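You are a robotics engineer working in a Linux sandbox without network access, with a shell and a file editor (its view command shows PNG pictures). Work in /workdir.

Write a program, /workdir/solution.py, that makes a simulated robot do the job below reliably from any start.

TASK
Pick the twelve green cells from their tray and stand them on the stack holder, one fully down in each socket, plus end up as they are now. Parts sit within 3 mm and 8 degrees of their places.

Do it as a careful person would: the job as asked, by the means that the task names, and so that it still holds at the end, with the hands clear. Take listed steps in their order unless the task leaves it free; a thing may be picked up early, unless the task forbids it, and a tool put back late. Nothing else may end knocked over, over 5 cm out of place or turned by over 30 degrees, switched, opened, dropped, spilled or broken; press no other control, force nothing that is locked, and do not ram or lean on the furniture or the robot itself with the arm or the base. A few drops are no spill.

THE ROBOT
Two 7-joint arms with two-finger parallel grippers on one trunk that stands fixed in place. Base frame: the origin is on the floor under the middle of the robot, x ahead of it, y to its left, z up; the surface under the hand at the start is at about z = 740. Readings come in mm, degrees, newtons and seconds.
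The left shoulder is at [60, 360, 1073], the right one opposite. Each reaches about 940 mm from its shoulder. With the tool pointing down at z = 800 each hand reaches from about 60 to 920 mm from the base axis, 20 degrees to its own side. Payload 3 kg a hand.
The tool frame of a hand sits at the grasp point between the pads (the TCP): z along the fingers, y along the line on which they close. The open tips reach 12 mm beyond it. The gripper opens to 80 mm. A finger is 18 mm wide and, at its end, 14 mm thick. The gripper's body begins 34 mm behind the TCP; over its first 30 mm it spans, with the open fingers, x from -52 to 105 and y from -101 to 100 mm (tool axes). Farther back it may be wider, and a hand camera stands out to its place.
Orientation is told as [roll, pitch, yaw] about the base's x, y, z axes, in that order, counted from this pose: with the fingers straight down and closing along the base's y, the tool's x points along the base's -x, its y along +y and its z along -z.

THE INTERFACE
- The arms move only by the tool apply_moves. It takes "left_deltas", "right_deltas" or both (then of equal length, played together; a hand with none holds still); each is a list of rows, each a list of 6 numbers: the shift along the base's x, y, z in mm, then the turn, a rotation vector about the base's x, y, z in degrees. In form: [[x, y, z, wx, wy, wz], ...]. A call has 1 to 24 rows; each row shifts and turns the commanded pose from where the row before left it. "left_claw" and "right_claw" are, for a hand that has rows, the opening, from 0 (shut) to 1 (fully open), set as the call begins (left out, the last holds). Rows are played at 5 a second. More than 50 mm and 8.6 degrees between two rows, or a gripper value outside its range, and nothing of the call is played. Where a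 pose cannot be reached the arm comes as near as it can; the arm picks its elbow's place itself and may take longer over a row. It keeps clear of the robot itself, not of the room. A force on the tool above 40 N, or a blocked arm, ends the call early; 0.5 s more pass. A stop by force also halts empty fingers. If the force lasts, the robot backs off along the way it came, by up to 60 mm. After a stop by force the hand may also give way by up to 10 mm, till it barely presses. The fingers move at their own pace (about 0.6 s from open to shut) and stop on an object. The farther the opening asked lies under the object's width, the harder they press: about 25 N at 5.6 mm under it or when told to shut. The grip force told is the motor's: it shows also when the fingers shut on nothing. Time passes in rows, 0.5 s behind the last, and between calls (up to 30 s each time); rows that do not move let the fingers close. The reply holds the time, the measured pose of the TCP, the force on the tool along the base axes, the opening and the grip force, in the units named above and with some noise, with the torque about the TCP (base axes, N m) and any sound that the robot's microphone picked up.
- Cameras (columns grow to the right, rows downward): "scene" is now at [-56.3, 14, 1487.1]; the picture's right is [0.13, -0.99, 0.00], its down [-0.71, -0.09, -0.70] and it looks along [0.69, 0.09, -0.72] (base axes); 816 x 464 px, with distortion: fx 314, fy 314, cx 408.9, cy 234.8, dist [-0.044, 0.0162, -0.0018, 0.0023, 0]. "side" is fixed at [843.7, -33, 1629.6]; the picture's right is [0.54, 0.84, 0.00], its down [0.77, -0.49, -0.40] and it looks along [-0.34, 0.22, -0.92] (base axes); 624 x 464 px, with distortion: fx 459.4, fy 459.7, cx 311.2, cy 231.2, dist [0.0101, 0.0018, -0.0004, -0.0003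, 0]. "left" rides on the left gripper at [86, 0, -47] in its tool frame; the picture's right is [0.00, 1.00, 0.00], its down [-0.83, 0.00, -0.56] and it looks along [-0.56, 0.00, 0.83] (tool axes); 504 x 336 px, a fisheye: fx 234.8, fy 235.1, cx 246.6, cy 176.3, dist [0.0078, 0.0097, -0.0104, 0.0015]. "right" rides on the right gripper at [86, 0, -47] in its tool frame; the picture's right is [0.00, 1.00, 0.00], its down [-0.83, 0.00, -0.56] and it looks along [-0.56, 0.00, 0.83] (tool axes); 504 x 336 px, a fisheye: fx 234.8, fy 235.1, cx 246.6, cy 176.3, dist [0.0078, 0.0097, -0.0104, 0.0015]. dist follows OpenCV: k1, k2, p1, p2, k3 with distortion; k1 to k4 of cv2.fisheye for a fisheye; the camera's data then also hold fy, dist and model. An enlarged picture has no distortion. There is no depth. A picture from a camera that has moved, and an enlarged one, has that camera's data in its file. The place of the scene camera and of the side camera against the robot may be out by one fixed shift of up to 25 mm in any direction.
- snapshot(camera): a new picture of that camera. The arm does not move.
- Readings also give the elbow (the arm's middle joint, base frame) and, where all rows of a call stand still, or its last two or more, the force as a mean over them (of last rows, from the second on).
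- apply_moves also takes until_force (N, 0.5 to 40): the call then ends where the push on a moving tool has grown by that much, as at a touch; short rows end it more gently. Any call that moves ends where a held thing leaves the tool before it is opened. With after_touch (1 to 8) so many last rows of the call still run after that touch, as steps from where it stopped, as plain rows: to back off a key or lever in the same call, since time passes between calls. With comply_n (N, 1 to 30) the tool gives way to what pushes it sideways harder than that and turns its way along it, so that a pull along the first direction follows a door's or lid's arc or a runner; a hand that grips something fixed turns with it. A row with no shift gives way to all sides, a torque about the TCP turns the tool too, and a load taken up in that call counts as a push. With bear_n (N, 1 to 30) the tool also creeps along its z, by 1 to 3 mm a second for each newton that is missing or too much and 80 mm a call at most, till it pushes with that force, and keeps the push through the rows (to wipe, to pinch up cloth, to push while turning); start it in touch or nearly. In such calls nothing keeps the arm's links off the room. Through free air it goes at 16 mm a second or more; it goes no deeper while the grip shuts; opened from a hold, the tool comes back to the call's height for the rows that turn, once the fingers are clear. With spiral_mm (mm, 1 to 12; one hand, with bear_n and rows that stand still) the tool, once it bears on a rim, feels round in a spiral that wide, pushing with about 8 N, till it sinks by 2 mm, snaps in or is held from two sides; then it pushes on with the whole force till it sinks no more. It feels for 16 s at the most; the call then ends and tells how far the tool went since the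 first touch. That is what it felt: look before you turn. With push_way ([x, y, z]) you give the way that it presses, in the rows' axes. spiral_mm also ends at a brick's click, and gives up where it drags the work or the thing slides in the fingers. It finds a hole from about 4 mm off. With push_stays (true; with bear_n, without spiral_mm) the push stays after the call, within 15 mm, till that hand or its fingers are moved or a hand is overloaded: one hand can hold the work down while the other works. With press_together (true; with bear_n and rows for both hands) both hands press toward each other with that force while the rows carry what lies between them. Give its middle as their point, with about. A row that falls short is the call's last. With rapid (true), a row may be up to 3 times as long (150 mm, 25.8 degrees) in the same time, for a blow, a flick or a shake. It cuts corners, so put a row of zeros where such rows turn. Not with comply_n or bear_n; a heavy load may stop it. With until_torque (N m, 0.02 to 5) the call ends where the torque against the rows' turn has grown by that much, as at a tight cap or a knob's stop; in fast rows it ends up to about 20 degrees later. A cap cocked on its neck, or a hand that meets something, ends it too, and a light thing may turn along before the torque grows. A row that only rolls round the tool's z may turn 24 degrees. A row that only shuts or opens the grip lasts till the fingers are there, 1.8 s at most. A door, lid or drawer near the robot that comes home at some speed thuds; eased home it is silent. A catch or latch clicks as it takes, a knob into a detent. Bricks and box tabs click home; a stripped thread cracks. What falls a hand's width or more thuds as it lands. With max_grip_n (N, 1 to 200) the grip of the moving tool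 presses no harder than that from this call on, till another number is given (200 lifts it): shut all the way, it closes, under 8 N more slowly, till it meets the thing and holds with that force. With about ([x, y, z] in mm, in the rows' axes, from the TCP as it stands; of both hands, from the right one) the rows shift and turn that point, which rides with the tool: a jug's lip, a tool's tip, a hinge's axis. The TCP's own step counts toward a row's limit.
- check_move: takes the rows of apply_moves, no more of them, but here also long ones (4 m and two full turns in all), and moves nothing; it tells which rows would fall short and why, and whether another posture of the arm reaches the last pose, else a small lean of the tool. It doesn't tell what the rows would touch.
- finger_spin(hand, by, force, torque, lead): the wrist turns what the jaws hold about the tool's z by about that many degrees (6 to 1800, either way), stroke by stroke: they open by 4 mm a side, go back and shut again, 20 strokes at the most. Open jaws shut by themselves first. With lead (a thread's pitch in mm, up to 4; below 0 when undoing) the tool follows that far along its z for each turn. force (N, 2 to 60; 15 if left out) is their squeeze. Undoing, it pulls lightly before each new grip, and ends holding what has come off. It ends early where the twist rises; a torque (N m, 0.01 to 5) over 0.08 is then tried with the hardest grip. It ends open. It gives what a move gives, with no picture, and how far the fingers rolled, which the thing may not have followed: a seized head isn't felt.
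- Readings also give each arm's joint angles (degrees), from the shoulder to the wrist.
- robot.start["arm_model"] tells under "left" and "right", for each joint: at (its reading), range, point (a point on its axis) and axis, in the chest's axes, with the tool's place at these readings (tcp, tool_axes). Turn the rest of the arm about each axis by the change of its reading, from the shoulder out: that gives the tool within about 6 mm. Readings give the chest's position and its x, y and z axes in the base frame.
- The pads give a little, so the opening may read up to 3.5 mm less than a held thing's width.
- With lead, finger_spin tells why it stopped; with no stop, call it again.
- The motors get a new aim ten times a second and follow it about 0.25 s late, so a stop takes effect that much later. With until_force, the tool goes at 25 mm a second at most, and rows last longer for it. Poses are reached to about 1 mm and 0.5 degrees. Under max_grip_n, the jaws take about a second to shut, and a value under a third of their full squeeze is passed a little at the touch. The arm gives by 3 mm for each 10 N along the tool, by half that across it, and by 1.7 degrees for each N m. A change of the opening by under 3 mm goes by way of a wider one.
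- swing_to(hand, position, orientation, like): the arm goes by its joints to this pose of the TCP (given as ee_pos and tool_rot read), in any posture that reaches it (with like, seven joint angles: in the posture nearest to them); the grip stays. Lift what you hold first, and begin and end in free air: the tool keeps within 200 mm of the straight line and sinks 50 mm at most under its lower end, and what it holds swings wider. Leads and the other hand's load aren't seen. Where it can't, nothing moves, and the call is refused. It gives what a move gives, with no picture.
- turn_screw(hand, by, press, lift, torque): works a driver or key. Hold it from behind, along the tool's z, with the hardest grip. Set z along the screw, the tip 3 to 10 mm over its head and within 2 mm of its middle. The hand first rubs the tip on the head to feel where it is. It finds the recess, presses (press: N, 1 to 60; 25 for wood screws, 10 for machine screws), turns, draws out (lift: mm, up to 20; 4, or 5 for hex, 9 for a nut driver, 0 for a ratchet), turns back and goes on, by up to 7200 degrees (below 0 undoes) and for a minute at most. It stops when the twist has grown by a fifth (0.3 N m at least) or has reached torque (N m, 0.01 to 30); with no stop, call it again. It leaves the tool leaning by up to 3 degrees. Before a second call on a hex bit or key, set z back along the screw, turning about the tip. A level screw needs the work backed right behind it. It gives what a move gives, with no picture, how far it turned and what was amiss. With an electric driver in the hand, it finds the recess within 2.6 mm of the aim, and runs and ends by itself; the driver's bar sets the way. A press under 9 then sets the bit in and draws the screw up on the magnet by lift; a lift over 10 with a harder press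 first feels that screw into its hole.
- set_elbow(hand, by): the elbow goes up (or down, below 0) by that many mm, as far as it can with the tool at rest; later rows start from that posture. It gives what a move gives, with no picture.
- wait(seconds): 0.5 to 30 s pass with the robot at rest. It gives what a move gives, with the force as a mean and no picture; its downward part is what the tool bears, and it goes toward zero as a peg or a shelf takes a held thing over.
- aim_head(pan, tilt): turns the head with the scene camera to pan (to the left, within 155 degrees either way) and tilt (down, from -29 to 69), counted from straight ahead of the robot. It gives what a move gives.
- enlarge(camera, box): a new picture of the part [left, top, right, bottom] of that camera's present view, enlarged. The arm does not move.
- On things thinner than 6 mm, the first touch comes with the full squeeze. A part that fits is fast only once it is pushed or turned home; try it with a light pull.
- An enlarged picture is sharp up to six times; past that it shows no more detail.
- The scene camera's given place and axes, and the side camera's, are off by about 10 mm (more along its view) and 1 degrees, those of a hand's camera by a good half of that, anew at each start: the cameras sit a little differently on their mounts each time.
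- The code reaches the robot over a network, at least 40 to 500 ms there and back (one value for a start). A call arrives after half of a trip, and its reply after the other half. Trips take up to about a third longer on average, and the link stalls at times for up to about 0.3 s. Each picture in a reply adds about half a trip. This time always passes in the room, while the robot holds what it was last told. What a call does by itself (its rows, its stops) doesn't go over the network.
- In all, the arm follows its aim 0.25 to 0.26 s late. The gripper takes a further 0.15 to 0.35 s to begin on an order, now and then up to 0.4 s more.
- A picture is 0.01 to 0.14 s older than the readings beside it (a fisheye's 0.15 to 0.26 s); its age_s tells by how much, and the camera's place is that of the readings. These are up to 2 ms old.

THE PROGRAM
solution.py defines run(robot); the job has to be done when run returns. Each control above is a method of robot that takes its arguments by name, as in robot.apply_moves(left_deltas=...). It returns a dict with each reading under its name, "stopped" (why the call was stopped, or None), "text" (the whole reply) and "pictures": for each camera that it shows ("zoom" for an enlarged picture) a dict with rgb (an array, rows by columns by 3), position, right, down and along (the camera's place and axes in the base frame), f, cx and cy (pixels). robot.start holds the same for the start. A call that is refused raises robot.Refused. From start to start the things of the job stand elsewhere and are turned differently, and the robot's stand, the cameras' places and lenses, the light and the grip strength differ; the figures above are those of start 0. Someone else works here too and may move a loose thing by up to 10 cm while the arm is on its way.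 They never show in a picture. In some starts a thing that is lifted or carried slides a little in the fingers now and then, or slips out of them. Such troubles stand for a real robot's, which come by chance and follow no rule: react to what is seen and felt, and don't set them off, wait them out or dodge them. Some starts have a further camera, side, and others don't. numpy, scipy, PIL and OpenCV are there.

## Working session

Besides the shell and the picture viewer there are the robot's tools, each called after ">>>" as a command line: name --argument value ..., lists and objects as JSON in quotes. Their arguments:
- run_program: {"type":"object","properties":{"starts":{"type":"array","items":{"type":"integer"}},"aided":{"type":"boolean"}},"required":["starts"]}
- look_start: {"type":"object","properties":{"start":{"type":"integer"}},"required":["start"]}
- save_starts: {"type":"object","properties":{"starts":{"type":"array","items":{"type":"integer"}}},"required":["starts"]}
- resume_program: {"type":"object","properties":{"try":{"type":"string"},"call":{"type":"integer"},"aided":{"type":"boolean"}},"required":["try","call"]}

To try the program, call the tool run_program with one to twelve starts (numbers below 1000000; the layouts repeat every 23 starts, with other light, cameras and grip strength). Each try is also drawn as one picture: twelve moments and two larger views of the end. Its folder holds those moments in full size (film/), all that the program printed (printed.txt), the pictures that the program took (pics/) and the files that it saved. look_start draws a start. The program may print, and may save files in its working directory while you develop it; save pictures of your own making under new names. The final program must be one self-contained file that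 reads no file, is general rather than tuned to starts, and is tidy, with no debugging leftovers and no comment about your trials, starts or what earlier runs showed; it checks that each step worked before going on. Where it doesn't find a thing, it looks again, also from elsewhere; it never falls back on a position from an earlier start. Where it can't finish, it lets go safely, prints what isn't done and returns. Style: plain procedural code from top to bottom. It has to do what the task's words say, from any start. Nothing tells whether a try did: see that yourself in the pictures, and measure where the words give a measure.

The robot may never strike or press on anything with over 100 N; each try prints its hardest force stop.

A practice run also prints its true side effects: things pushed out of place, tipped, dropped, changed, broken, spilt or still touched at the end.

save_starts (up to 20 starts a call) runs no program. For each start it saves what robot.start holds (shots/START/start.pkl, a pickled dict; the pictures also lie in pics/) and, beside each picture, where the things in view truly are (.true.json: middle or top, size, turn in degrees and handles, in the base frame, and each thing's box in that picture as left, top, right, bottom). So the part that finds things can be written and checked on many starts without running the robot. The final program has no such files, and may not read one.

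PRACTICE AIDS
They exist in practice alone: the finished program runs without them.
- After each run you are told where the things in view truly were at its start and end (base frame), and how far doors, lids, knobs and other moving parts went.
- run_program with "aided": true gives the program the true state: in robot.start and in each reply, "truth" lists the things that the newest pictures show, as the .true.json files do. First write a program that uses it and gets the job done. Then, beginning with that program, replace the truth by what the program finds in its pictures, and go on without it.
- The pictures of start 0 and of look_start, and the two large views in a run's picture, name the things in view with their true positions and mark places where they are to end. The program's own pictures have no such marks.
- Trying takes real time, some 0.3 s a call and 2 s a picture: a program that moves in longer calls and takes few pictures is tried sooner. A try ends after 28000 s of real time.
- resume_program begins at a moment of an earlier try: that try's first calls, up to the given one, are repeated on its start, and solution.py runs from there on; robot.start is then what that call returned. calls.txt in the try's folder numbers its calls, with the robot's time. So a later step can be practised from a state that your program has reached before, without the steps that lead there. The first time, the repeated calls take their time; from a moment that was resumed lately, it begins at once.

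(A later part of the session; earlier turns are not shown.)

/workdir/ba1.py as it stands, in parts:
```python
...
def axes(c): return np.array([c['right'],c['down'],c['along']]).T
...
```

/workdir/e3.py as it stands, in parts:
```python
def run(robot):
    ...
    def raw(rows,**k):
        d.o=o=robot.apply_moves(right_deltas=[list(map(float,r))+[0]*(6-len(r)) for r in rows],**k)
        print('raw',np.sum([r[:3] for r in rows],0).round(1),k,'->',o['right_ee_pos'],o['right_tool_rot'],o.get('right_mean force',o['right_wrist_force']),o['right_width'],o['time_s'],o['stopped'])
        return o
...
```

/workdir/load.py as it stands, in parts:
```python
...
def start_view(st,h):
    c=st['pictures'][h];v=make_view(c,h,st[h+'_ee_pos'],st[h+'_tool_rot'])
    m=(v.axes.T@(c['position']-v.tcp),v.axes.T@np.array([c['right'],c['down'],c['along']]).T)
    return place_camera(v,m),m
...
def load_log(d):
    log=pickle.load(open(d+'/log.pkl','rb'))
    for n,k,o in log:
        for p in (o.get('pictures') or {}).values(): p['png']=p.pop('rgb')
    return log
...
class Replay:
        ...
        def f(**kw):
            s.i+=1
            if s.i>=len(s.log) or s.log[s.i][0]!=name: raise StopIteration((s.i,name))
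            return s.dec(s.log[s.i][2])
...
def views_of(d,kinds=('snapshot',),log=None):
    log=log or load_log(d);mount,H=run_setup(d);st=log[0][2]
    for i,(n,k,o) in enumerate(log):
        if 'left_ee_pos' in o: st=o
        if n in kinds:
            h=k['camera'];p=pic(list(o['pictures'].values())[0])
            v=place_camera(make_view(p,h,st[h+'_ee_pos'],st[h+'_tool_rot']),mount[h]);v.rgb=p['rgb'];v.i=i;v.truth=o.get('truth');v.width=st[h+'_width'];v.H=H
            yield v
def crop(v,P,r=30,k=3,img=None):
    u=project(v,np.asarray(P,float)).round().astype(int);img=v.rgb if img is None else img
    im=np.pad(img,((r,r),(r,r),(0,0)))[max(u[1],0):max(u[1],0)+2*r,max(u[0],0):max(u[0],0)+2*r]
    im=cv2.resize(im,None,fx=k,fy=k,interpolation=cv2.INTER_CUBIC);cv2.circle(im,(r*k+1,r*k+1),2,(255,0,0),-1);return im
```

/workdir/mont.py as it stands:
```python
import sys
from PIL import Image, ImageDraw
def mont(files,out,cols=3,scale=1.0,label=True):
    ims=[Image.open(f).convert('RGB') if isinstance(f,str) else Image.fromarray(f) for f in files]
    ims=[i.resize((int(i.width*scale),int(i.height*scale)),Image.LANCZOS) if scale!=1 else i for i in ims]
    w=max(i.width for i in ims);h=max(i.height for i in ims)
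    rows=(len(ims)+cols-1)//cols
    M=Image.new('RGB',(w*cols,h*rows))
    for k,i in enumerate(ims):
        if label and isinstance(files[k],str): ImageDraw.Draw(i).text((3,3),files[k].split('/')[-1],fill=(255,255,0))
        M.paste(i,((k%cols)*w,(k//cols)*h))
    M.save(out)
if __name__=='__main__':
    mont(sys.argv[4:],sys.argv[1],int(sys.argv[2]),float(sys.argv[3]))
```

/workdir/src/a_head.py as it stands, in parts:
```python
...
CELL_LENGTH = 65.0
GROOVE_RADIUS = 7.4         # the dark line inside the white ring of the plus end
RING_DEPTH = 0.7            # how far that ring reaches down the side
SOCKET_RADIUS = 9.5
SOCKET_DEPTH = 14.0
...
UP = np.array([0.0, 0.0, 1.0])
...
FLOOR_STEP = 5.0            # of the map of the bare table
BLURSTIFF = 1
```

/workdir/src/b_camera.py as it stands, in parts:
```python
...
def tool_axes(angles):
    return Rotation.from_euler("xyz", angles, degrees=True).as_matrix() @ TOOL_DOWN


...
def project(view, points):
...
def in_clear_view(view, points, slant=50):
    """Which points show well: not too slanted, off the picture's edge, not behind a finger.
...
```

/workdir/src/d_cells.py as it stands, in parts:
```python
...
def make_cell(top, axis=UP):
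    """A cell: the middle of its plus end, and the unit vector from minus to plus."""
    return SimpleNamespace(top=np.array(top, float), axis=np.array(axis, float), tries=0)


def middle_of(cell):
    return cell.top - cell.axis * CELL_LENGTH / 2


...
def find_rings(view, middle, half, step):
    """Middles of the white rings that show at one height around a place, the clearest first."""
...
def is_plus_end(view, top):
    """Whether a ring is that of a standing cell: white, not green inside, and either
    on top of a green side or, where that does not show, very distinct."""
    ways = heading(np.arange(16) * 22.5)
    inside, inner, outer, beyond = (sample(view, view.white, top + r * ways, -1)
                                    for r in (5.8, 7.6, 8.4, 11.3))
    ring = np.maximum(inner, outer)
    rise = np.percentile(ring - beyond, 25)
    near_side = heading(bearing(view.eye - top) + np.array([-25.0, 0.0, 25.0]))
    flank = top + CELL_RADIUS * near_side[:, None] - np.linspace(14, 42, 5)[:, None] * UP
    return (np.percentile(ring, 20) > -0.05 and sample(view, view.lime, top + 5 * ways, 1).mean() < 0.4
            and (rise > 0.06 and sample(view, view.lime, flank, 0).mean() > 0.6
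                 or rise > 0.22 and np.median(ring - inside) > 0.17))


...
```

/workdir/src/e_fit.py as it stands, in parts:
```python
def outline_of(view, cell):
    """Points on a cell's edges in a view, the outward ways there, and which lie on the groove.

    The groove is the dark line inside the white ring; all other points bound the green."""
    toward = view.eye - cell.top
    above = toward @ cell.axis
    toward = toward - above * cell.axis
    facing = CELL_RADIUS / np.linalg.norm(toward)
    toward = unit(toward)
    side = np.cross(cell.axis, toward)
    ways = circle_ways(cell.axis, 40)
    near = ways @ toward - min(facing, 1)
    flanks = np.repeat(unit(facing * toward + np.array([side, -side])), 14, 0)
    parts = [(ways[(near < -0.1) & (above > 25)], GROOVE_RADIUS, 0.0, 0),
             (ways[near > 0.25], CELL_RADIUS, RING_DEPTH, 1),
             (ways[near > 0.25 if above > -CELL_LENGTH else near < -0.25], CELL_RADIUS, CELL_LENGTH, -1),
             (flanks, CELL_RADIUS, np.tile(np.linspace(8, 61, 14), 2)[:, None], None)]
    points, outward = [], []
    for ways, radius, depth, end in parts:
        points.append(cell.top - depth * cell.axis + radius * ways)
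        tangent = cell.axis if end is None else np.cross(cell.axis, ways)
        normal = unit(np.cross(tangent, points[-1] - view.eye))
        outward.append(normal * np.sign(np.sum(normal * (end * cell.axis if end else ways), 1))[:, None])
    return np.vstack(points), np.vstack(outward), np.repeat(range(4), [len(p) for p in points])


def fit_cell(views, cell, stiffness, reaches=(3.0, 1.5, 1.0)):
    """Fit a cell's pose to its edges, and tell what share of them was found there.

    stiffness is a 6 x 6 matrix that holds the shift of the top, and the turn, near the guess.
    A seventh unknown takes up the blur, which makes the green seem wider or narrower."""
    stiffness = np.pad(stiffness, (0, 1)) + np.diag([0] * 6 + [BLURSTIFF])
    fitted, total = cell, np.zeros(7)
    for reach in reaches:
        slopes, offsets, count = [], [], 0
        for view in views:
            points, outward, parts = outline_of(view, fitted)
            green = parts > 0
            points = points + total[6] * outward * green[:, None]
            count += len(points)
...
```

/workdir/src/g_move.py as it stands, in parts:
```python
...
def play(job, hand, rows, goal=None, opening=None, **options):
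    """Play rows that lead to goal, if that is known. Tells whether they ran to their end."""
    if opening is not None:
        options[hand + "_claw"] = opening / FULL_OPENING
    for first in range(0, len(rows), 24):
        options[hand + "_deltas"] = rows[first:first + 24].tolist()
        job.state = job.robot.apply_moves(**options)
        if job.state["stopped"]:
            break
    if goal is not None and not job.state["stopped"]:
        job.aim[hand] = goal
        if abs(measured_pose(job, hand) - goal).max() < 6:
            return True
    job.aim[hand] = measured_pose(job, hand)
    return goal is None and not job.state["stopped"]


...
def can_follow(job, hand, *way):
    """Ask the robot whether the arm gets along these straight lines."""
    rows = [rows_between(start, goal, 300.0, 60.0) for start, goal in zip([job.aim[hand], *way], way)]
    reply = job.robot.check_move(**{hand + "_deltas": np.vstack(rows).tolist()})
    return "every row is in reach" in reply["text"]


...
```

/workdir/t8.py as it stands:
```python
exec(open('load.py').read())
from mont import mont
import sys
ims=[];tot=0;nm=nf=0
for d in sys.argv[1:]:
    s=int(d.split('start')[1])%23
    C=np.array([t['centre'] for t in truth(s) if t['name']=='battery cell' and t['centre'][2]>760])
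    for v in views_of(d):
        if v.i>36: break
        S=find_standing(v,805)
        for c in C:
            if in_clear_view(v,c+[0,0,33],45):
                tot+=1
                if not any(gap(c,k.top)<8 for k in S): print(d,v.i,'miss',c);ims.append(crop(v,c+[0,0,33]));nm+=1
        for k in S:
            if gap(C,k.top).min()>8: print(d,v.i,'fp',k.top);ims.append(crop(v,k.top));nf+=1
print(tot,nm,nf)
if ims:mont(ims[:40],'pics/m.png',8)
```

```bash
cd /workdir; tail -12 runs/011_start2/dev.txt | cut -c1-170 | grep -v '^ '; grep -n "stopped\|not done\|#[0-9]* calib" runs/011_start[27]/dev.txt | cut -c1-200; grep "take.*stand\|put" runs/011_start7/dev.txt | cut -c1-150; cat > calls.py <<'E'
exec(open('load.py').read())
import sys
log=load_log(sys.argv[1]);a,b=int(sys.argv[2]),int(sys.argv[3])
for i,(n,k,o) in list(enumerate(log))[a:b]:
    h='left' if 'left_deltas' in k else 'right'
    if n=='apply_moves':
        r=np.array(k[h+'_deltas']);print(i,h[0],'%.1f'%o['time_s'],len(r),r.sum(0)[:3].round(1),{x:y for x,y in k.items() if 'deltas' not in x},'->',o[h+'_ee_pos'],o[h+'_tool_rot'],'F',o[h+'_wrist_force'],'w',o[h+'_width'],(o['stopped'] or '')[:90])
    elif n=='check_move': print(i,'check',h[0],np.array(k[h+'_deltas']).sum(0).round(),o['text'][:int(sys.argv[4]) if len(sys.argv)>4 else 110].replace('\n',' '))
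    else: print(i,n,k)
E
python3 calls.py runs/011_start2 262 280;  python3 calls.py runs/011_start16 273 292 400
```

```text
#276   not done stopped in row 2 (right hand): the force on the tool changed by as much as was asked; the commanded pose now lies on the row's line, as far along as the t
#276 Traceback (most recent call last):
RuntimeError: found no place to put a cell down

runs/011_start2/dev.txt:1:#11 calibrated right 5 [ 90.75  -0.97 -40.36] [ 687.96 -168.92  770.08   -0.3 ] 0.99
runs/011_start2/dev.txt:2:#20 calibrated left 3 [ 83.72   0.07 -42.61] [ 687.96 -169.19  770.08   -0.3 ] 1.0
runs/011_start2/dev.txt:35:#183    [call 183 apply_moves stopped: stopped in row 7 (right hand): the held thing left the tool; the commanded pose is now the measured one]
runs/011_start2/dev.txt:36:#183   not done stopped in row 7 (right hand): the held thing left the tool; the commanded pose is now the measured one 0.0
runs/011_start2/dev.txt:59:#276   not done stopped in row 2 (right hand): the force on the tool changed by as much as was asked; the commanded pose now lies on the row's line, as far along as the tool
runs/011_start7/dev.txt:1:#11 calibrated right 5 [ 85.26  -0.52 -47.78] [ 687.89 -219.01  770.     -0.12] 0.95
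runs/011_start7/dev.txt:2:#21 calibrated left 3 [ 85.16  -0.03 -43.34] [ 687.89 -219.01  770.     -0.12] 0.97
#41 take left stand [774.1  30.2 805. ] fit [773.4  30.8 806. ] 0.73 [  0.   0. -25.]
#51 put stand [560.   60.  772.5] off by [ 0.3 -0.7 -0.2  0.   0.1 -0.1]
#60 take left stand [904.8  46.3 805. ] fit [904.5  46.5 804. ] 0.81 [   0.   42. -200.]
#70 put stand [ 500.  -120.   772.5] off by [ 1.2  0.3 -1.3  0.   0.5 -0.3]
#79 take left stand [723.7 156.2 805. ] fit [723.2 156.3 805.3] 0.85 [  0.   0. -17.]
#89 put stand [600.  160.  772.5] off by [ 1.   0.3 -0.5 -0.4 -0.  -0.1]
#309 take right stand [ 861.7 -211.   805. ] fit [ 862.2 -211.4  806.1] 0.82 [  0.  10. 191.]
#319 put stand [ 800.  -240.   772.5] off by [ 2.2 -0.1 -0.4 -0.1  0.   0.2]
262 r 492.9 3 [  0.2   0.3 -25.2] {'until_force': 4.0} -> [579.8, 179.4, 808.9] [0.3, 0.2, -3.6] F [-1.0, -0.2, -0.1] w 34.1 
263 r 495.0 4 [0. 0. 0.] {'right_claw': 0.0} -> [579.8, 179.5, 809.0] [0.3, 0.2, -3.6] F [0.3, -0.7, -0.4] w 17.4 
264 r 498.9 15 [ 130.2 -332.3   95.9] {} -> [711.1, -152.3, 904.0] [0.4, 0.3, -0.3] F [-0.1, -0.2, -1.3] w 16.1 
265 enlarge {'camera': 'right', 'box': [165, 162, 336, 334]}
266 r 503.4 4 [ -1.2  -2.  -64.3] {'until_force': 4.0} -> [710.7, -154.2, 844.9] [0.5, -2.4, -0.3] F [0.0, 0.4, 0.2] w 16.1 stopped in row 4 (right hand): the force on the tool changed by as much as was asked; the 
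267 r 505.5 6 [ 0.7  1.7 60.2] {} -> [711.6, -151.6, 905.1] [0.5, -2.4, -0.3] F [0.3, -0.2, -0.2] w 16.1 
268 enlarge {'camera': 'right', 'box': [162, 156, 340, 334]}
269 r 507.8 3 [0. 0. 0.] {} -> [711.6, -151.7, 905.1] [0.5, -2.4, -0.3] F [-0.2, 0.3, -0.2] w 16.1 
270 check r [-129.   -8. -100.    0.   -2.    3.] every row is in reach
271 r 510.4 6 [-129.4   -7.8    0. ] {} -> [581.7, -159.2, 905.2] [0.6, -2.4, 2.9] F [-0.2, 0.0, 0.0] w 16.1 
272 snapshot {'camera': 'right'}
273 r 512.8 3 [0. 0. 0.] {} -> [581.3, -160.3, 905.9] [0.5, -4.7, 2.9] F [0.6, -1.1, -0.8] w 16.1 
274 enlarge {'camera': 'right', 'box': [160, 153, 343, 336]}
275 r 515.7 6 [  0.    0.  -77.6] {} -> [581.6, -159.2, 827.8] [0.5, -4.7, 2.9] F [0.1, 0.3, 0.0] w 16.1 
276 r 517.6 9 [  0.   0. -27.] {'until_force': 3.0} -> [582.3, -160.0, 815.0] [0.5, -4.7, 2.9] F [-0.6, -0.3, -0.1] w 16.1 stopped in row 2 (right hand): the force on the tool changed by as much as was asked; the 
273 enlarge {'camera': 'right', 'box': [159, 79, 332, 252]}
274 check r [ 164.  195. -100.  -16.   -3.  203.] every row is in reach
275 r 428.6 24 [ 98.6 145.8  -6.2] {'right_claw': 0.425} -> [781.9, -71.6, 889.3] [0.3, 23.3, 168.4] F [0.3, -0.1, 0.7] w 34.3 
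276 r 430.6 7 [20.5 30.4 -1.3] {'right_claw': 0.425} -> [803.6, -40.9, 888.5] [0.2, 28.2, -156.7] F [-0.2, -0.4, 1.4] w 34.3 
277 snapshot {'camera': 'right'}
278 r 436.8 24 [-283.3 -113.7   66.2] {'right_claw': 0.425} -> [520.0, -153.7, 955.3] [0.2, 4.7, 35.5] F [2.0, -0.5, 0.3] w 34.3 
279 r 438.9 7 [-59.  -23.7  13.8] {'right_claw': 0.425} -> [460.2, -177.0, 971.9] [0.2, 0.0, 0.1] F [1.3, 0.7, -1.2] w 34.3 
280 snapshot {'camera': 'right'}
281 r 442.8 7 [185.   0.   0.] {'right_claw': 0.425} -> [646.0, -175.4, 971.2] [0.1, 0.0, 0.3] F [-0.1, 0.7, 0.3] w 34.3 
282 snapshot {'camera': 'right'}
283 r 446.7 7 [185.   0.   0.] {'right_claw': 0.425} -> [830.7, -178.3, 968.0] [0.1, 0.0, 0.3] F [-0.2, 0.8, 0.9] w 34.3 
284 snapshot {'camera': 'right'}
285 check r [  17.  157. -172.  -16.   -3.  203.] right hand would fall short: row 1, 2 (row 1: the arm is stretched; short by 23.0 mm and 29.0 degrees; another posture of the arm reaches the last pose)
286 check r [  17.  158. -172.  -17.   -2.  193.] right hand would fall short: row 1, 2 (row 1: the arm is stretched; short by 26.0 mm and 29.0 degrees; another posture of the arm reaches the last pose)
287 check r [  17.  157. -172.  -14.   -4.  213.] right hand would fall short: row 1, 2, 3 (row 1: the arm is stretched; short by 17.0 mm and 23.0 degrees; another posture of the arm reaches the last pose)
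288 check r [  17.  158. -172.  -18.   -1.  183.] right hand would fall short: row 1, 2, 3 (row 1: the arm is stretched; short by 30.0 mm and 30.0 degrees; another posture of the arm reaches the last pose)
289 check r [  17.  158. -172.  -19.    1.  173.] right hand would fall short: row 1, 2, 3 (row 1: the arm is stretched; short by 30.0 mm and 28.0 degrees; another posture of the arm reaches the last pose)
290 check r [  17.  157. -173.  -20.   -4.  203.] right hand would fall short: row 1, 2 (row 1: the arm is stretched; short by 25.0 mm and 32.0 degrees; another posture of the arm reaches the last pose)
291 check r [  17.  158. -173.  -22.   -3.  193.] right hand would fall short: row 1, 2 (row 1: the arm is stretched; short by 29.0 mm and 33.0 degrees; another posture of the arm reaches the last pose)
```

```bash
cd /workdir; sed -n '30,40p;50,58p' runs/011_start2/dev.txt | cut -c1-150; python3 calls.py runs/011_start2 176 190 | cut -c1-200; cat > heldtruth.py <<'E'
exec(open('load.py').read())
import sys
log=load_log(sys.argv[1]);a,b=int(sys.argv[2]),int(sys.argv[3]);st=log[0][2]
for i,(n,k,o) in enumerate(log):
    if 'left_ee_pos' in o: st=o
    if a<=i<b and o.get('truth') and n in('snapshot','enlarge'):
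        h=k['camera'];p=np.array(st[h+'_ee_pos']);A=tool_axes(st[h+'_tool_rot'])
        print(i,'tcp',p,[(t['centre'],t.get('tilt'),(A.T@(t['centre']-p)).round(1)) for t in o['truth'] if t['name']=='battery cell' and (np.linalg.norm(t['centre']-p)<45 or t.get('tilt',0)>3 or t['centre'][2] not in(772,788))])
E
python3 heldtruth.py runs/011_start2 170 200;python3 heldtruth.py runs/011_start2 258 280; ls runs/011_start2/pics | sed -n '1p;$p'; python3 - <<'E'
import glob
print([f.split('/')[-1] for f in sorted(glob.glob('/workdir/runs/011_start2/pics/*.png'))][-40:])
E
```

```text
#163 take right insert [525.5  27.2 805.1] fit [525.6  26.8 804.5] 0.99 [ 0.  0. -0.]
#167 held [0.2 0.  4.1] -> [-0.2  0.5  4. ] [0.7 1.1] 0.95
#170   socket straight [ 0.3  0.2 -3.8  0.2 -0.  -0.1] deepest -4.1 True
#173 seated [1 1 1 1 1 1 0 0 0 0 0 0] t 338.8
#179 take right insert [460.  -42.6 805.1] fit [460.1 -42.2 804.4] 0.98 [ 0.  0. -2.]
#183    [call 183 apply_moves stopped: stopped in row 7 (right hand): the held thing left the tool; the commanded pose is now the measured one]
#183   not done stopped in row 7 (right hand): the held thing left the tool; the commanded pose is now the measured one 0.0
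#186 seated [1 1 1 1 1 1 0 0 0 0 0 0] t 358.7
#192 take right insert [458.  -33.6 805.1] fit [458.  -33.2 805.4] 0.85 [ 0.  0. -1.]
#197 held [0.3 0.  4.9] -> [-1.   0.5  5.7] [0.5 0.9] 0.95
#201   socket straight [ 0.6 -0.1 -5.8  0.   0.2 -0.2] deepest -5.9 True
#243 take right insert [486.   83.8 805.1] fit [486.2  84.4 804.6] 0.97 [ 0.  0. -4.]
#248 held [-0.8  0.   4.2] -> [-1.3  0.4  4.1] [0.1 0.5] 0.95
#252   socket straight [ 0.6  0.2 -4.6  0.3 -0.1  0.4] deepest -4.6 True
#255 seated [1 1 1 1 1 1 1 1 1 1 0 0] t 481.4
#261 take right insert [579.2 179.7 805.1] fit [579.4 180.1 804.9] 0.9 [ 0.  0. -4.]
#265 held [0.5 0.  4.1] -> [2.4 0.3 2.6] [-2.4  0.5] 0.68
#268 held [2.4 0.3 2.6] -> [2.  0.4 0.2] [-4.8  0.7] 0.6
#274 held [2.  0.4 0.2] -> [ 1.2  0.4 -3.7] [-8.1  0.7] 0.5
#276 put stand [ 580.  -160.   772.6] off by [ 0.3  0.3  9.5 -0.2  0.1 -0.1]
176 snapshot {'camera': 'right'}
177 check r [  0.  -1. -81.   0.   0.  -0.] every row is in reach
178 r 346.4 6 [  0.4  -0.7 -55.7] {} -> [460.3, -43.0, 835.3] [0.2, -0.1, -1.3] F [-0.4, 0.1, -0.2] w 34.0 
179 enlarge {'camera': 'right', 'box': [183, 146, 317, 281]}
180 r 349.3 3 [  0.1   0.4 -25.6] {'until_force': 4.0} -> [459.9, -43.2, 810.0] [0.2, -0.1, -1.3] F [0.5, -0.2, 0.2] w 34.0 
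181 r 350.6 2 [ 0.2  1.  -1.3] {'until_force': 4.0} -> [461.0, -41.5, 808.4] [0.2, -0.1, -1.8] F [1.0, -0.1, 0.0] w 34.0 
182 r 352.8 4 [0. 0. 0.] {'right_claw': 0.0} -> [460.9, -41.5, 808.5] [0.2, -0.1, -1.8] F [1.2, 0.9, 0.4] w 17.1 
183 r 355.0 13 [ 231.8 -120.2   96.3] {} -> [506.9, -64.9, 902.8] [-0.1, 0.1, -1.8] F [2.7, -1.2, -1.2] w 0.0 stopped in row 7 (right hand): the held thing left the tool; the commanded pose is now the
184 snapshot {'camera': 'right'}
185 r 358.7 8 [ 183.7 -101.6   -0.7] {} -> [687.3, -165.0, 903.0] [0.1, 0.0, -0.4] F [-0.6, -0.1, -1.0] w 0.0 
186 enlarge {'camera': 'right', 'box': [159, 86, 329, 256]}
187 check r [-228.  132.  -93.    0.    0.   -1.] every row is in reach
188 r 362.8 9 [-228.3  131.6  -12. ] {'right_claw': 0.425} -> [459.9, -34.0, 891.6] [0.3, -0.2, -1.0] F [1.7, 0.5, 0.1] w 33.8 
189 snapshot {'camera': 'right'}
173 tcp [ 690.1 -166.7  902.9] [([673.0, 121.0, 776.0], 0, array([ 19.6, 286.9, 128.4]))]
176 tcp [460.8 -40.5 891. ] [([673.0, 121.0, 776.0], 0, array([-208.3,  165.9,  115.9]))]
179 tcp [460.3 -43.  835.3] [([673.0, 121.0, 776.0], 0, array([-208.8,  168.6,   60.3]))]
184 tcp [506.9 -64.9 902.8] [([673.0, 121.0, 776.0], 0, array([-160.4,  191.2,  126.2]))]
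186 tcp [ 687.3 -165.   903. ] [([673.0, 121.0, 776.0], 0, array([ 16.3, 285.7, 127.5]))]
189 tcp [459.9 -34.  891.6] [([673.0, 121.0, 776.0], 0, array([-210. ,  158.1,  117.2]))]
192 tcp [455.2 -32.5 835.2] [([673.0, 121.0, 776.0], 0, array([-216.2,  155.1,   60.8]))]
197 tcp [ 690.8 -162.3  905.9] [([691.0, -163.0, 868.0], 1, array([-0.4, -0.6, 37.9])), ([673.0, 121.0, 776.0], 0, array([ 19.6, 283.6, 129. ]))]
258 tcp [580.7 180.4 889.5] []
261 tcp [579.8 179.8 833.8] []
265 tcp [ 711.1 -152.3  904. ] [([711.0, -152.0, 862.0], 0, array([-0.1,  0. , 42. ]))]
268 tcp [ 711.6 -151.6  905.1] [([713.0, -152.0, 863.0], 3, array([ 0.4, -0.8, 42.1]))]
272 tcp [ 581.7 -159.2  905.2] [([583.0, -159.0, 863.0], 3, array([ 0.5, -0.3, 42.2]))]
274 tcp [ 581.3 -160.3  905.9] [([585.0, -160.0, 864.0], 5, array([-0.3, -0.3, 42.1]))]
000_left.json
317_zoom.png
['140_zoom.png', '148_zoom.png', '151_right.png', '154_zoom.png', '159_zoom.png', '169_zoom.png', '172_right.png', '176_zoom.png', '180_zoom.png', '191_zoom.png', '194_right.png', '197_zoom.png', '201_zoom.png', '208_zoom.png', '211_right.png', '215_zoom.png', '220_right.png', '222_zoom.png', '225_right.png', '229_zoom.png', '234_zoom.png', '242_zoom.png', '245_right.png', '248_zoom.png', '252_zoom.png', '260_zoom.png', '263_right.png', '266_zoom.png', '271_zoom.png', '277_zoom.png', '280_right.png', '284_zoom.png', '289_zoom.png', '296_zoom.png', '300_right.png', '303_zoom.png', '307_zoom.png', '310_zoom.png', '315_right.png', '317_zoom.png']
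```

```bash
cd /workdir; cat > t11.py <<'E'
exec(open('load.py').read())
from mont import mont
ims=[]
for v in views_of('runs/011_start2',('snapshot','enlarge')):
    if v.i in(184,265): ims.append(v.rgb)
for v in views_of('runs/011_start16',('snapshot','enlarge')):
    if v.i in(277,): ims.append(v.rgb);t=np.array([847,-23,805.]);print(in_clear_view(v,t,54),is_plus_end(v,t),[r for r in find_rings(v,t,30,1.)],project(v,t));ims.append(crop(v,t,40,4))
    if v.i in(273,): ims.append(v.rgb)
b=pickle.load(open('runs/011_start16/job.pkl','rb'))[2];ims.append(cv2.resize(np.dstack([b[::-1,::-1]*255]*3),None,fx=1.8,fy=1.8,interpolation=cv2.INTER_NEAREST))
mont(ims,'pics/m.png',3,.9)
for s in(0,2,7,16):
    log=load_log(f'runs/011_start{s}');st=log[0][2];out=[]
    for i,(n,k,o) in enumerate(log):
        if 'left_ee_pos' in o: st=o
        if n=='enlarge' and 10<st[k['camera']+'_width']<20:
            h=k['camera'];p=np.array(st[h+'_ee_pos']);A=tool_axes(st[h+'_tool_rot'])
            out+=[(i,round((A.T@(t['centre']-p))[2]),t['tilt']) for t in o['truth'] if t['name']=='battery cell' and np.linalg.norm(t['centre']-p)<50]
    print(s,out)
E
python3 t11.py
```

```text
True False [array([847., -23., 805.]), array([847., -22., 805.]), array([848., -23., 805.]), array([848., -22., 805.])] [243.68 158.7 ]
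0 [(47, 27, 0), (66, 26, 1), (83, 25, 0), (102, 28, 1), (119, 28, 0), (136, 28, 0), (152, 37, 0), (170, 36, 0), (186, 36, 1), (206, 38, 0), (225, 36, 0), (244, 38, 0), (261, 36, 1), (280, 38, 0), (298, 37, 1), (317, 37, 0), (334, 37, 1), (352, 36, 1)]
2 [(47, 29, 1), (64, 28, 0), (80, 37, 1), (97, 37, 0), (112, 38, 0), (129, 36, 1), (148, 37, 0), (167, 36, 1), (197, 38, 1), (214, 37, 1), (231, 38, 0), (248, 36, 1), (265, 42, 0), (268, 42, 3), (274, 42, 5)]
7 [(49, 29, 0), (68, 24, 0), (87, 29, 1), (103, 36, 1), (122, 36, 1), (143, 38, 0), (160, 38, 1), (180, 37, 0), (199, 37, 1), (218, 36, 0), (237, 37, 0), (254, 37, 0), (273, 38, 1), (293, 38, 1), (317, 26, 0), (332, 36, 0)]
16 [(49, 29, 0), (66, 28, 0), (82, 37, 1), (99, 37, 0), (119, 37, 1), (137, 37, 0), (156, 37, 1), (175, 36, 0), (193, 38, 0), (212, 37, 0), (230, 38, 1), (252, 29, 1), (266, 36, 0)]
```

View /workdir/pics/m.png

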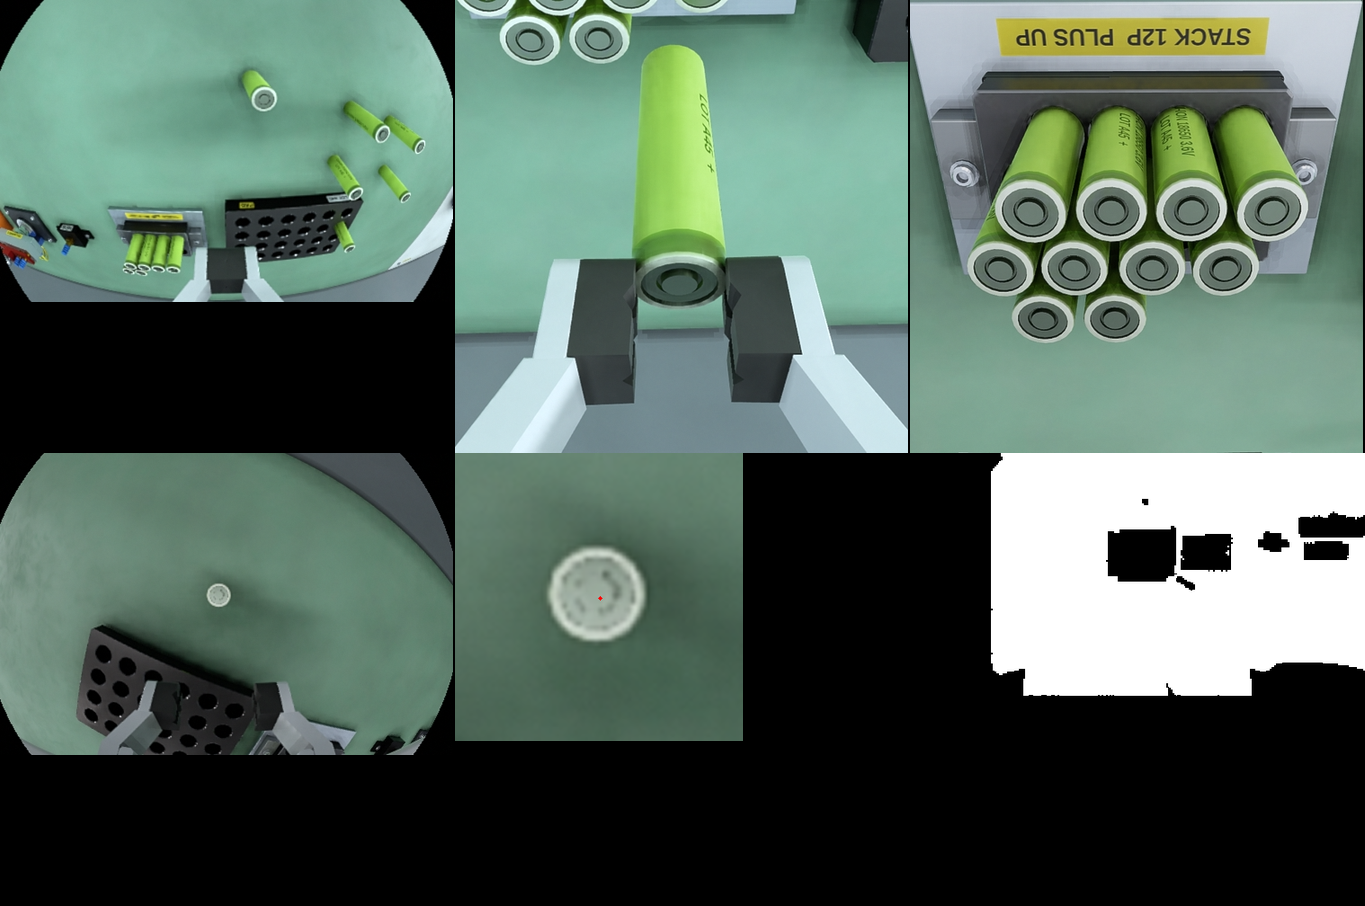

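```bash
cd /workdir; cat > t12.py <<'E'
exec(open('load.py').read())
import sys
D=[]
for d in sorted(glob.glob('runs/011*')):
    for v in views_of(d,('enlarge',)):
        if 10<v.width<20:
            t=[t for t in v.truth if t['name']=='battery cell' and np.linalg.norm(t['centre']-v.tcp)<50]
            if t and t[0]['tilt']<2: v.c=np.array(t[0]['centre'],float);v.d=d;v.rgb=v.truth=None;D.append(v)
def trial(name,st,**g):
    globals().update(g);E=[]
    for v in D:
        if abs(v.axes[2,2])<.99 or v.hand!='right':continue
        f,a=fit_cell([v],make_cell(v.c+[0,0,32.5]),st,(3,1.5,1))
        E.append([*(v.axes.T@(middle_of(f)-v.c)),*np.degrees(v.axes.T@f.axis)[:2],a,f.blur,int(v.d.split('start')[1])])
    E=np.array(E);print(name,len(E),'mean',E.mean(0)[:7],'sd',E.std(0)[:7],' x by run',[E[E[:,7]==s,0].mean().round(2) for s in(0,2,7,16)])
trial('base',np.diag([.05]*6))
for b in(0.1,100): trial('blur%g'%b,np.diag([.05]*6),BLURSTIFF=b)
for r in(0.2,1.2): trial('ring%g'%r,np.diag([.05]*6),BLURSTIFF=1,RING_DEPTH=r)
for r in(7.2,7.6): trial('gr%g'%r,np.diag([.05]*6),RING_DEPTH=.7,GROOVE_RADIUS=r)
for r in(64.5,): trial('len%g'%r,np.diag([.05]*6),GROOVE_RADIUS=7.4,CELL_LENGTH=r)
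E
python3 t12.py
```

```text
base 46 mean [-0.9   0.04  0.25  0.12  0.1   0.94  0.14] sd [0.35 0.37 0.28 0.25 0.55 0.02 0.03]  x by run [np.float64(-1.07), np.float64(-0.73), np.float64(-0.94), np.float64(-0.84)]
blur0.1 46 mean [-0.92  0.04  0.26  0.12  0.1   0.94  0.15] sd [0.35 0.37 0.28 0.25 0.55 0.02 0.03]  x by run [np.float64(-1.08), np.float64(-0.75), np.float64(-0.96), np.float64(-0.86)]
blur100 46 mean [-0.65  0.04  0.08 -0.01  0.1   0.92  0.02] sd [0.34 0.36 0.29 0.27 0.53 0.02 0.  ]  x by run [np.float64(-0.79), np.float64(-0.51), np.float64(-0.65), np.float64(-0.61)]
ring0.2 46 mean [-0.18  0.04 -0.19  0.78  0.1   0.93  0.06] sd [0.34 0.36 0.29 0.25 0.54 0.02 0.03]  x by run [np.float64(-0.3), np.float64(0.01), np.float64(-0.25), np.float64(-0.15)]
ring1.2 46 mean [-1.64  0.04  0.69 -0.57  0.1   0.94  0.22] sd [0.37 0.37 0.28 0.26 0.56 0.03 0.03]  x by run [np.float64(-1.85), np.float64(-1.49), np.float64(-1.66), np.float64(-1.54)]
gr7.2 46 mean [-0.58  0.04 -0.06  0.24  0.09  0.94  0.11] sd [0.34 0.37 0.29 0.25 0.56 0.02 0.03]  x by run [np.float64(-0.74), np.float64(-0.4), np.float64(-0.61), np.float64(-0.57)]
gr7.6 46 mean [-1.17  0.04  0.51  0.02  0.1   0.93  0.17] sd [0.36 0.37 0.28 0.26 0.54 0.02 0.03]  x by run [np.float64(-1.35), np.float64(-1.0), np.float64(-1.2), np.float64(-1.09)]
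len64.5 46 mean [-0.57  0.04 -0.12 -0.16  0.1   0.93  0.11] sd [0.35 0.36 0.28 0.25 0.55 0.02 0.03]  x by run [np.float64(-0.7), np.float64(-0.37), np.float64(-0.64), np.float64(-0.53)]
```

```bash
cd /workdir; python3 - <<'E'
import re
def sub(f,a,b,c=1):
    s=open(f).read(); assert a in s,(f,a); open(f,'w').write(s.replace(a,b) if c==0 else s.replace(a,b,c))
sub('src/a_head.py','RING_DEPTH = 0.7            # how far that ring reaches down the side\n','BEVEL = 0.5                 # how far short of its ends a cell\'s green side stops\n')
sub('src/a_head.py','BLURSTIFF = 1\n','')
sub('src/e_fit.py','CELL_RADIUS, RING_DEPTH, 1)','CELL_RADIUS, BEVEL, 1)')
sub('src/e_fit.py','CELL_RADIUS, CELL_LENGTH, -1)','CELL_RADIUS, CELL_LENGTH - BEVEL, -1)')
sub('src/e_fit.py','[BLURSTIFF]','[10]')
open('src/e_fit.py','a').write('''

def best_fit(views, guesses, stiffness):
    """Fit from several guesses; a later guess must do clearly better than an earlier one."""
    best = (guesses[0], 0.0)
    for guess in guesses:
        cell, share = fit_cell(views, guess, stiffness)
        if share > best[1] + 0.04:
            best = (cell, share)
        if share > 0.85:
            break
    return best
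''')
sub('src/d_cells.py','''    """Whether a ring is that of a standing cell: white, not green inside, and either
    on top of a green side or, where that does not show, very distinct."""''','''    """Whether a ring is that of a standing cell: white, not green inside, and either
    on top of a green side or, where that does not show, very distinct or round."""''')
sub('src/d_cells.py','''                 or rise > 0.22 and np.median(ring - inside) > 0.17))''','''                 or rise > 0.22 and np.median(ring - inside) > 0.17
                 or min(ring - beyond) > 0.25 and np.ptp(ring) < 0.25))''')
E
cat > t13.py <<'E'
exec(open('t12.py').read().split("trial('base'")[0])
trial('base',np.diag([.05]*6))
trial('gr',np.diag([.05]*6),GROOVE_RADIUS=7.3)
rng=np.random.default_rng(0)
for v in views_of('runs/011_start2',('enlarge',)):
    if v.i in(265,268,274):
        g=make_cell(v.tcp+v.axes@[.5,0,4.1],-v.axes[:,2])
        for s in(-3,0,3,6,9):
            f,a=fit_cell([v],make_cell(g.top-s*UP,g.axis),np.diag([.05]*6));print(v.i,s,v.axes.T@(f.top-v.tcp),np.degrees(v.axes.T@f.axis)[:2],round(a,2))
import time
for tilt in(0,4,8,12):
  for sl in(0,3,6,9):
    E=[]
    for v in D[::3]:
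        c=make_cell(v.c+[0,0,32.5]);ref,a0=fit_cell([v],c,np.diag([.05]*6))
        g=make_cell(c.top+sl*UP,Rotation.from_rotvec(v.axes[:,1]*tilt*rng.choice([-1,1]),degrees=True).apply(UP))
        G=[make_cell(g.top-s*UP,Rotation.from_rotvec(v.axes[:,1]*t,degrees=True).apply(g.axis)) for t in(0,-6,6,-12,12) for s in(0,3,6,9,-3)]
        f,a=best_fit([v],G,np.diag([.05]*6));E.append(np.linalg.norm((f.top-65*f.axis)-(ref.top-65*ref.axis)))
    print(tilt,sl,np.sort(E)[[len(E)//2,-3,-2,-1]])
E
python3 t13.py; python3 t2.py | tail -1;python3 t8.py runs/011*
```

```text
base 46 mean [-0.22  0.04 -0.08  0.09  0.1   0.93  0.05] sd [0.34 0.36 0.29 0.25 0.54 0.02 0.02]  x by run [np.float64(-0.32), np.float64(-0.04), np.float64(-0.3), np.float64(-0.21)]
gr 46 mean [-0.09  0.04 -0.21  0.15  0.1   0.93  0.04] sd [0.33 0.36 0.29 0.25 0.55 0.02 0.02]  x by run [np.float64(-0.18), np.float64(0.1), np.float64(-0.16), np.float64(-0.09)]
265 -3 [1.98 0.28 2.69] [-2.73  0.53] 0.71
265 0 [1.54 0.3  2.88] [-3.27  0.55] 0.68
265 3 [1.22 0.25 9.48] [1.09 0.47] 0.94
265 6 [1.05 0.26 9.59] [1.01 0.48] 0.92
265 9 [0.86 0.26 9.71] [0.93 0.48] 0.92
268 -3 [0.83 0.29 1.39] [-4.69  0.57] 0.59
268 0 [0.35 0.31 2.5 ] [-4.84  0.59] 0.55
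268 3 [1.03 0.24 9.6 ] [0.83 0.5 ] 0.95
268 6 [0.87 0.25 9.7 ] [0.76 0.5 ] 0.95
268 9 [0.71 0.25 9.8 ] [0.69 0.5 ] 0.96
274 -3 [1.48 0.38 0.34] [-3.58  0.85] 0.4
274 0 [1.44 0.26 0.31] [-4.71  0.51] 0.44
274 3 [1.32 0.25 9.41] [0.61 0.53] 0.7
274 6 [1.28 0.25 9.44] [0.37 0.54] 0.72
274 9 [2.78 0.27 8.76] [-2.94  0.78] 0.62
0 0 [0. 0. 0. 0.]
0 3 [0.16 0.21 0.21 0.38]
0 6 [0.16 0.21 0.21 0.81]
0 9 [0.16 0.21 0.21 1.37]
4 0 [0.14 0.16 0.16 0.16]
4 3 [0.24 0.31 0.33 0.33]
4 6 [0.07 0.33 0.33 0.71]
4 9 [0.2  0.32 0.33 1.25]
8 0 [0.26 0.88 1.24 1.31]
8 3 [0.26 0.8  1.09 1.11]
8 6 [0.28 1.02 1.11 1.31]
8 9 [0.26 0.88 0.95 1.02]
12 0 [0.21 0.48 0.52 0.54]
12 3 [ 0.19  0.53  0.73 10.05]
12 6 [0.24 5.27 9.77 9.88]
12 9 [ 0.3   2.35  5.27 10.39]
483 41 0
49 0 0
```

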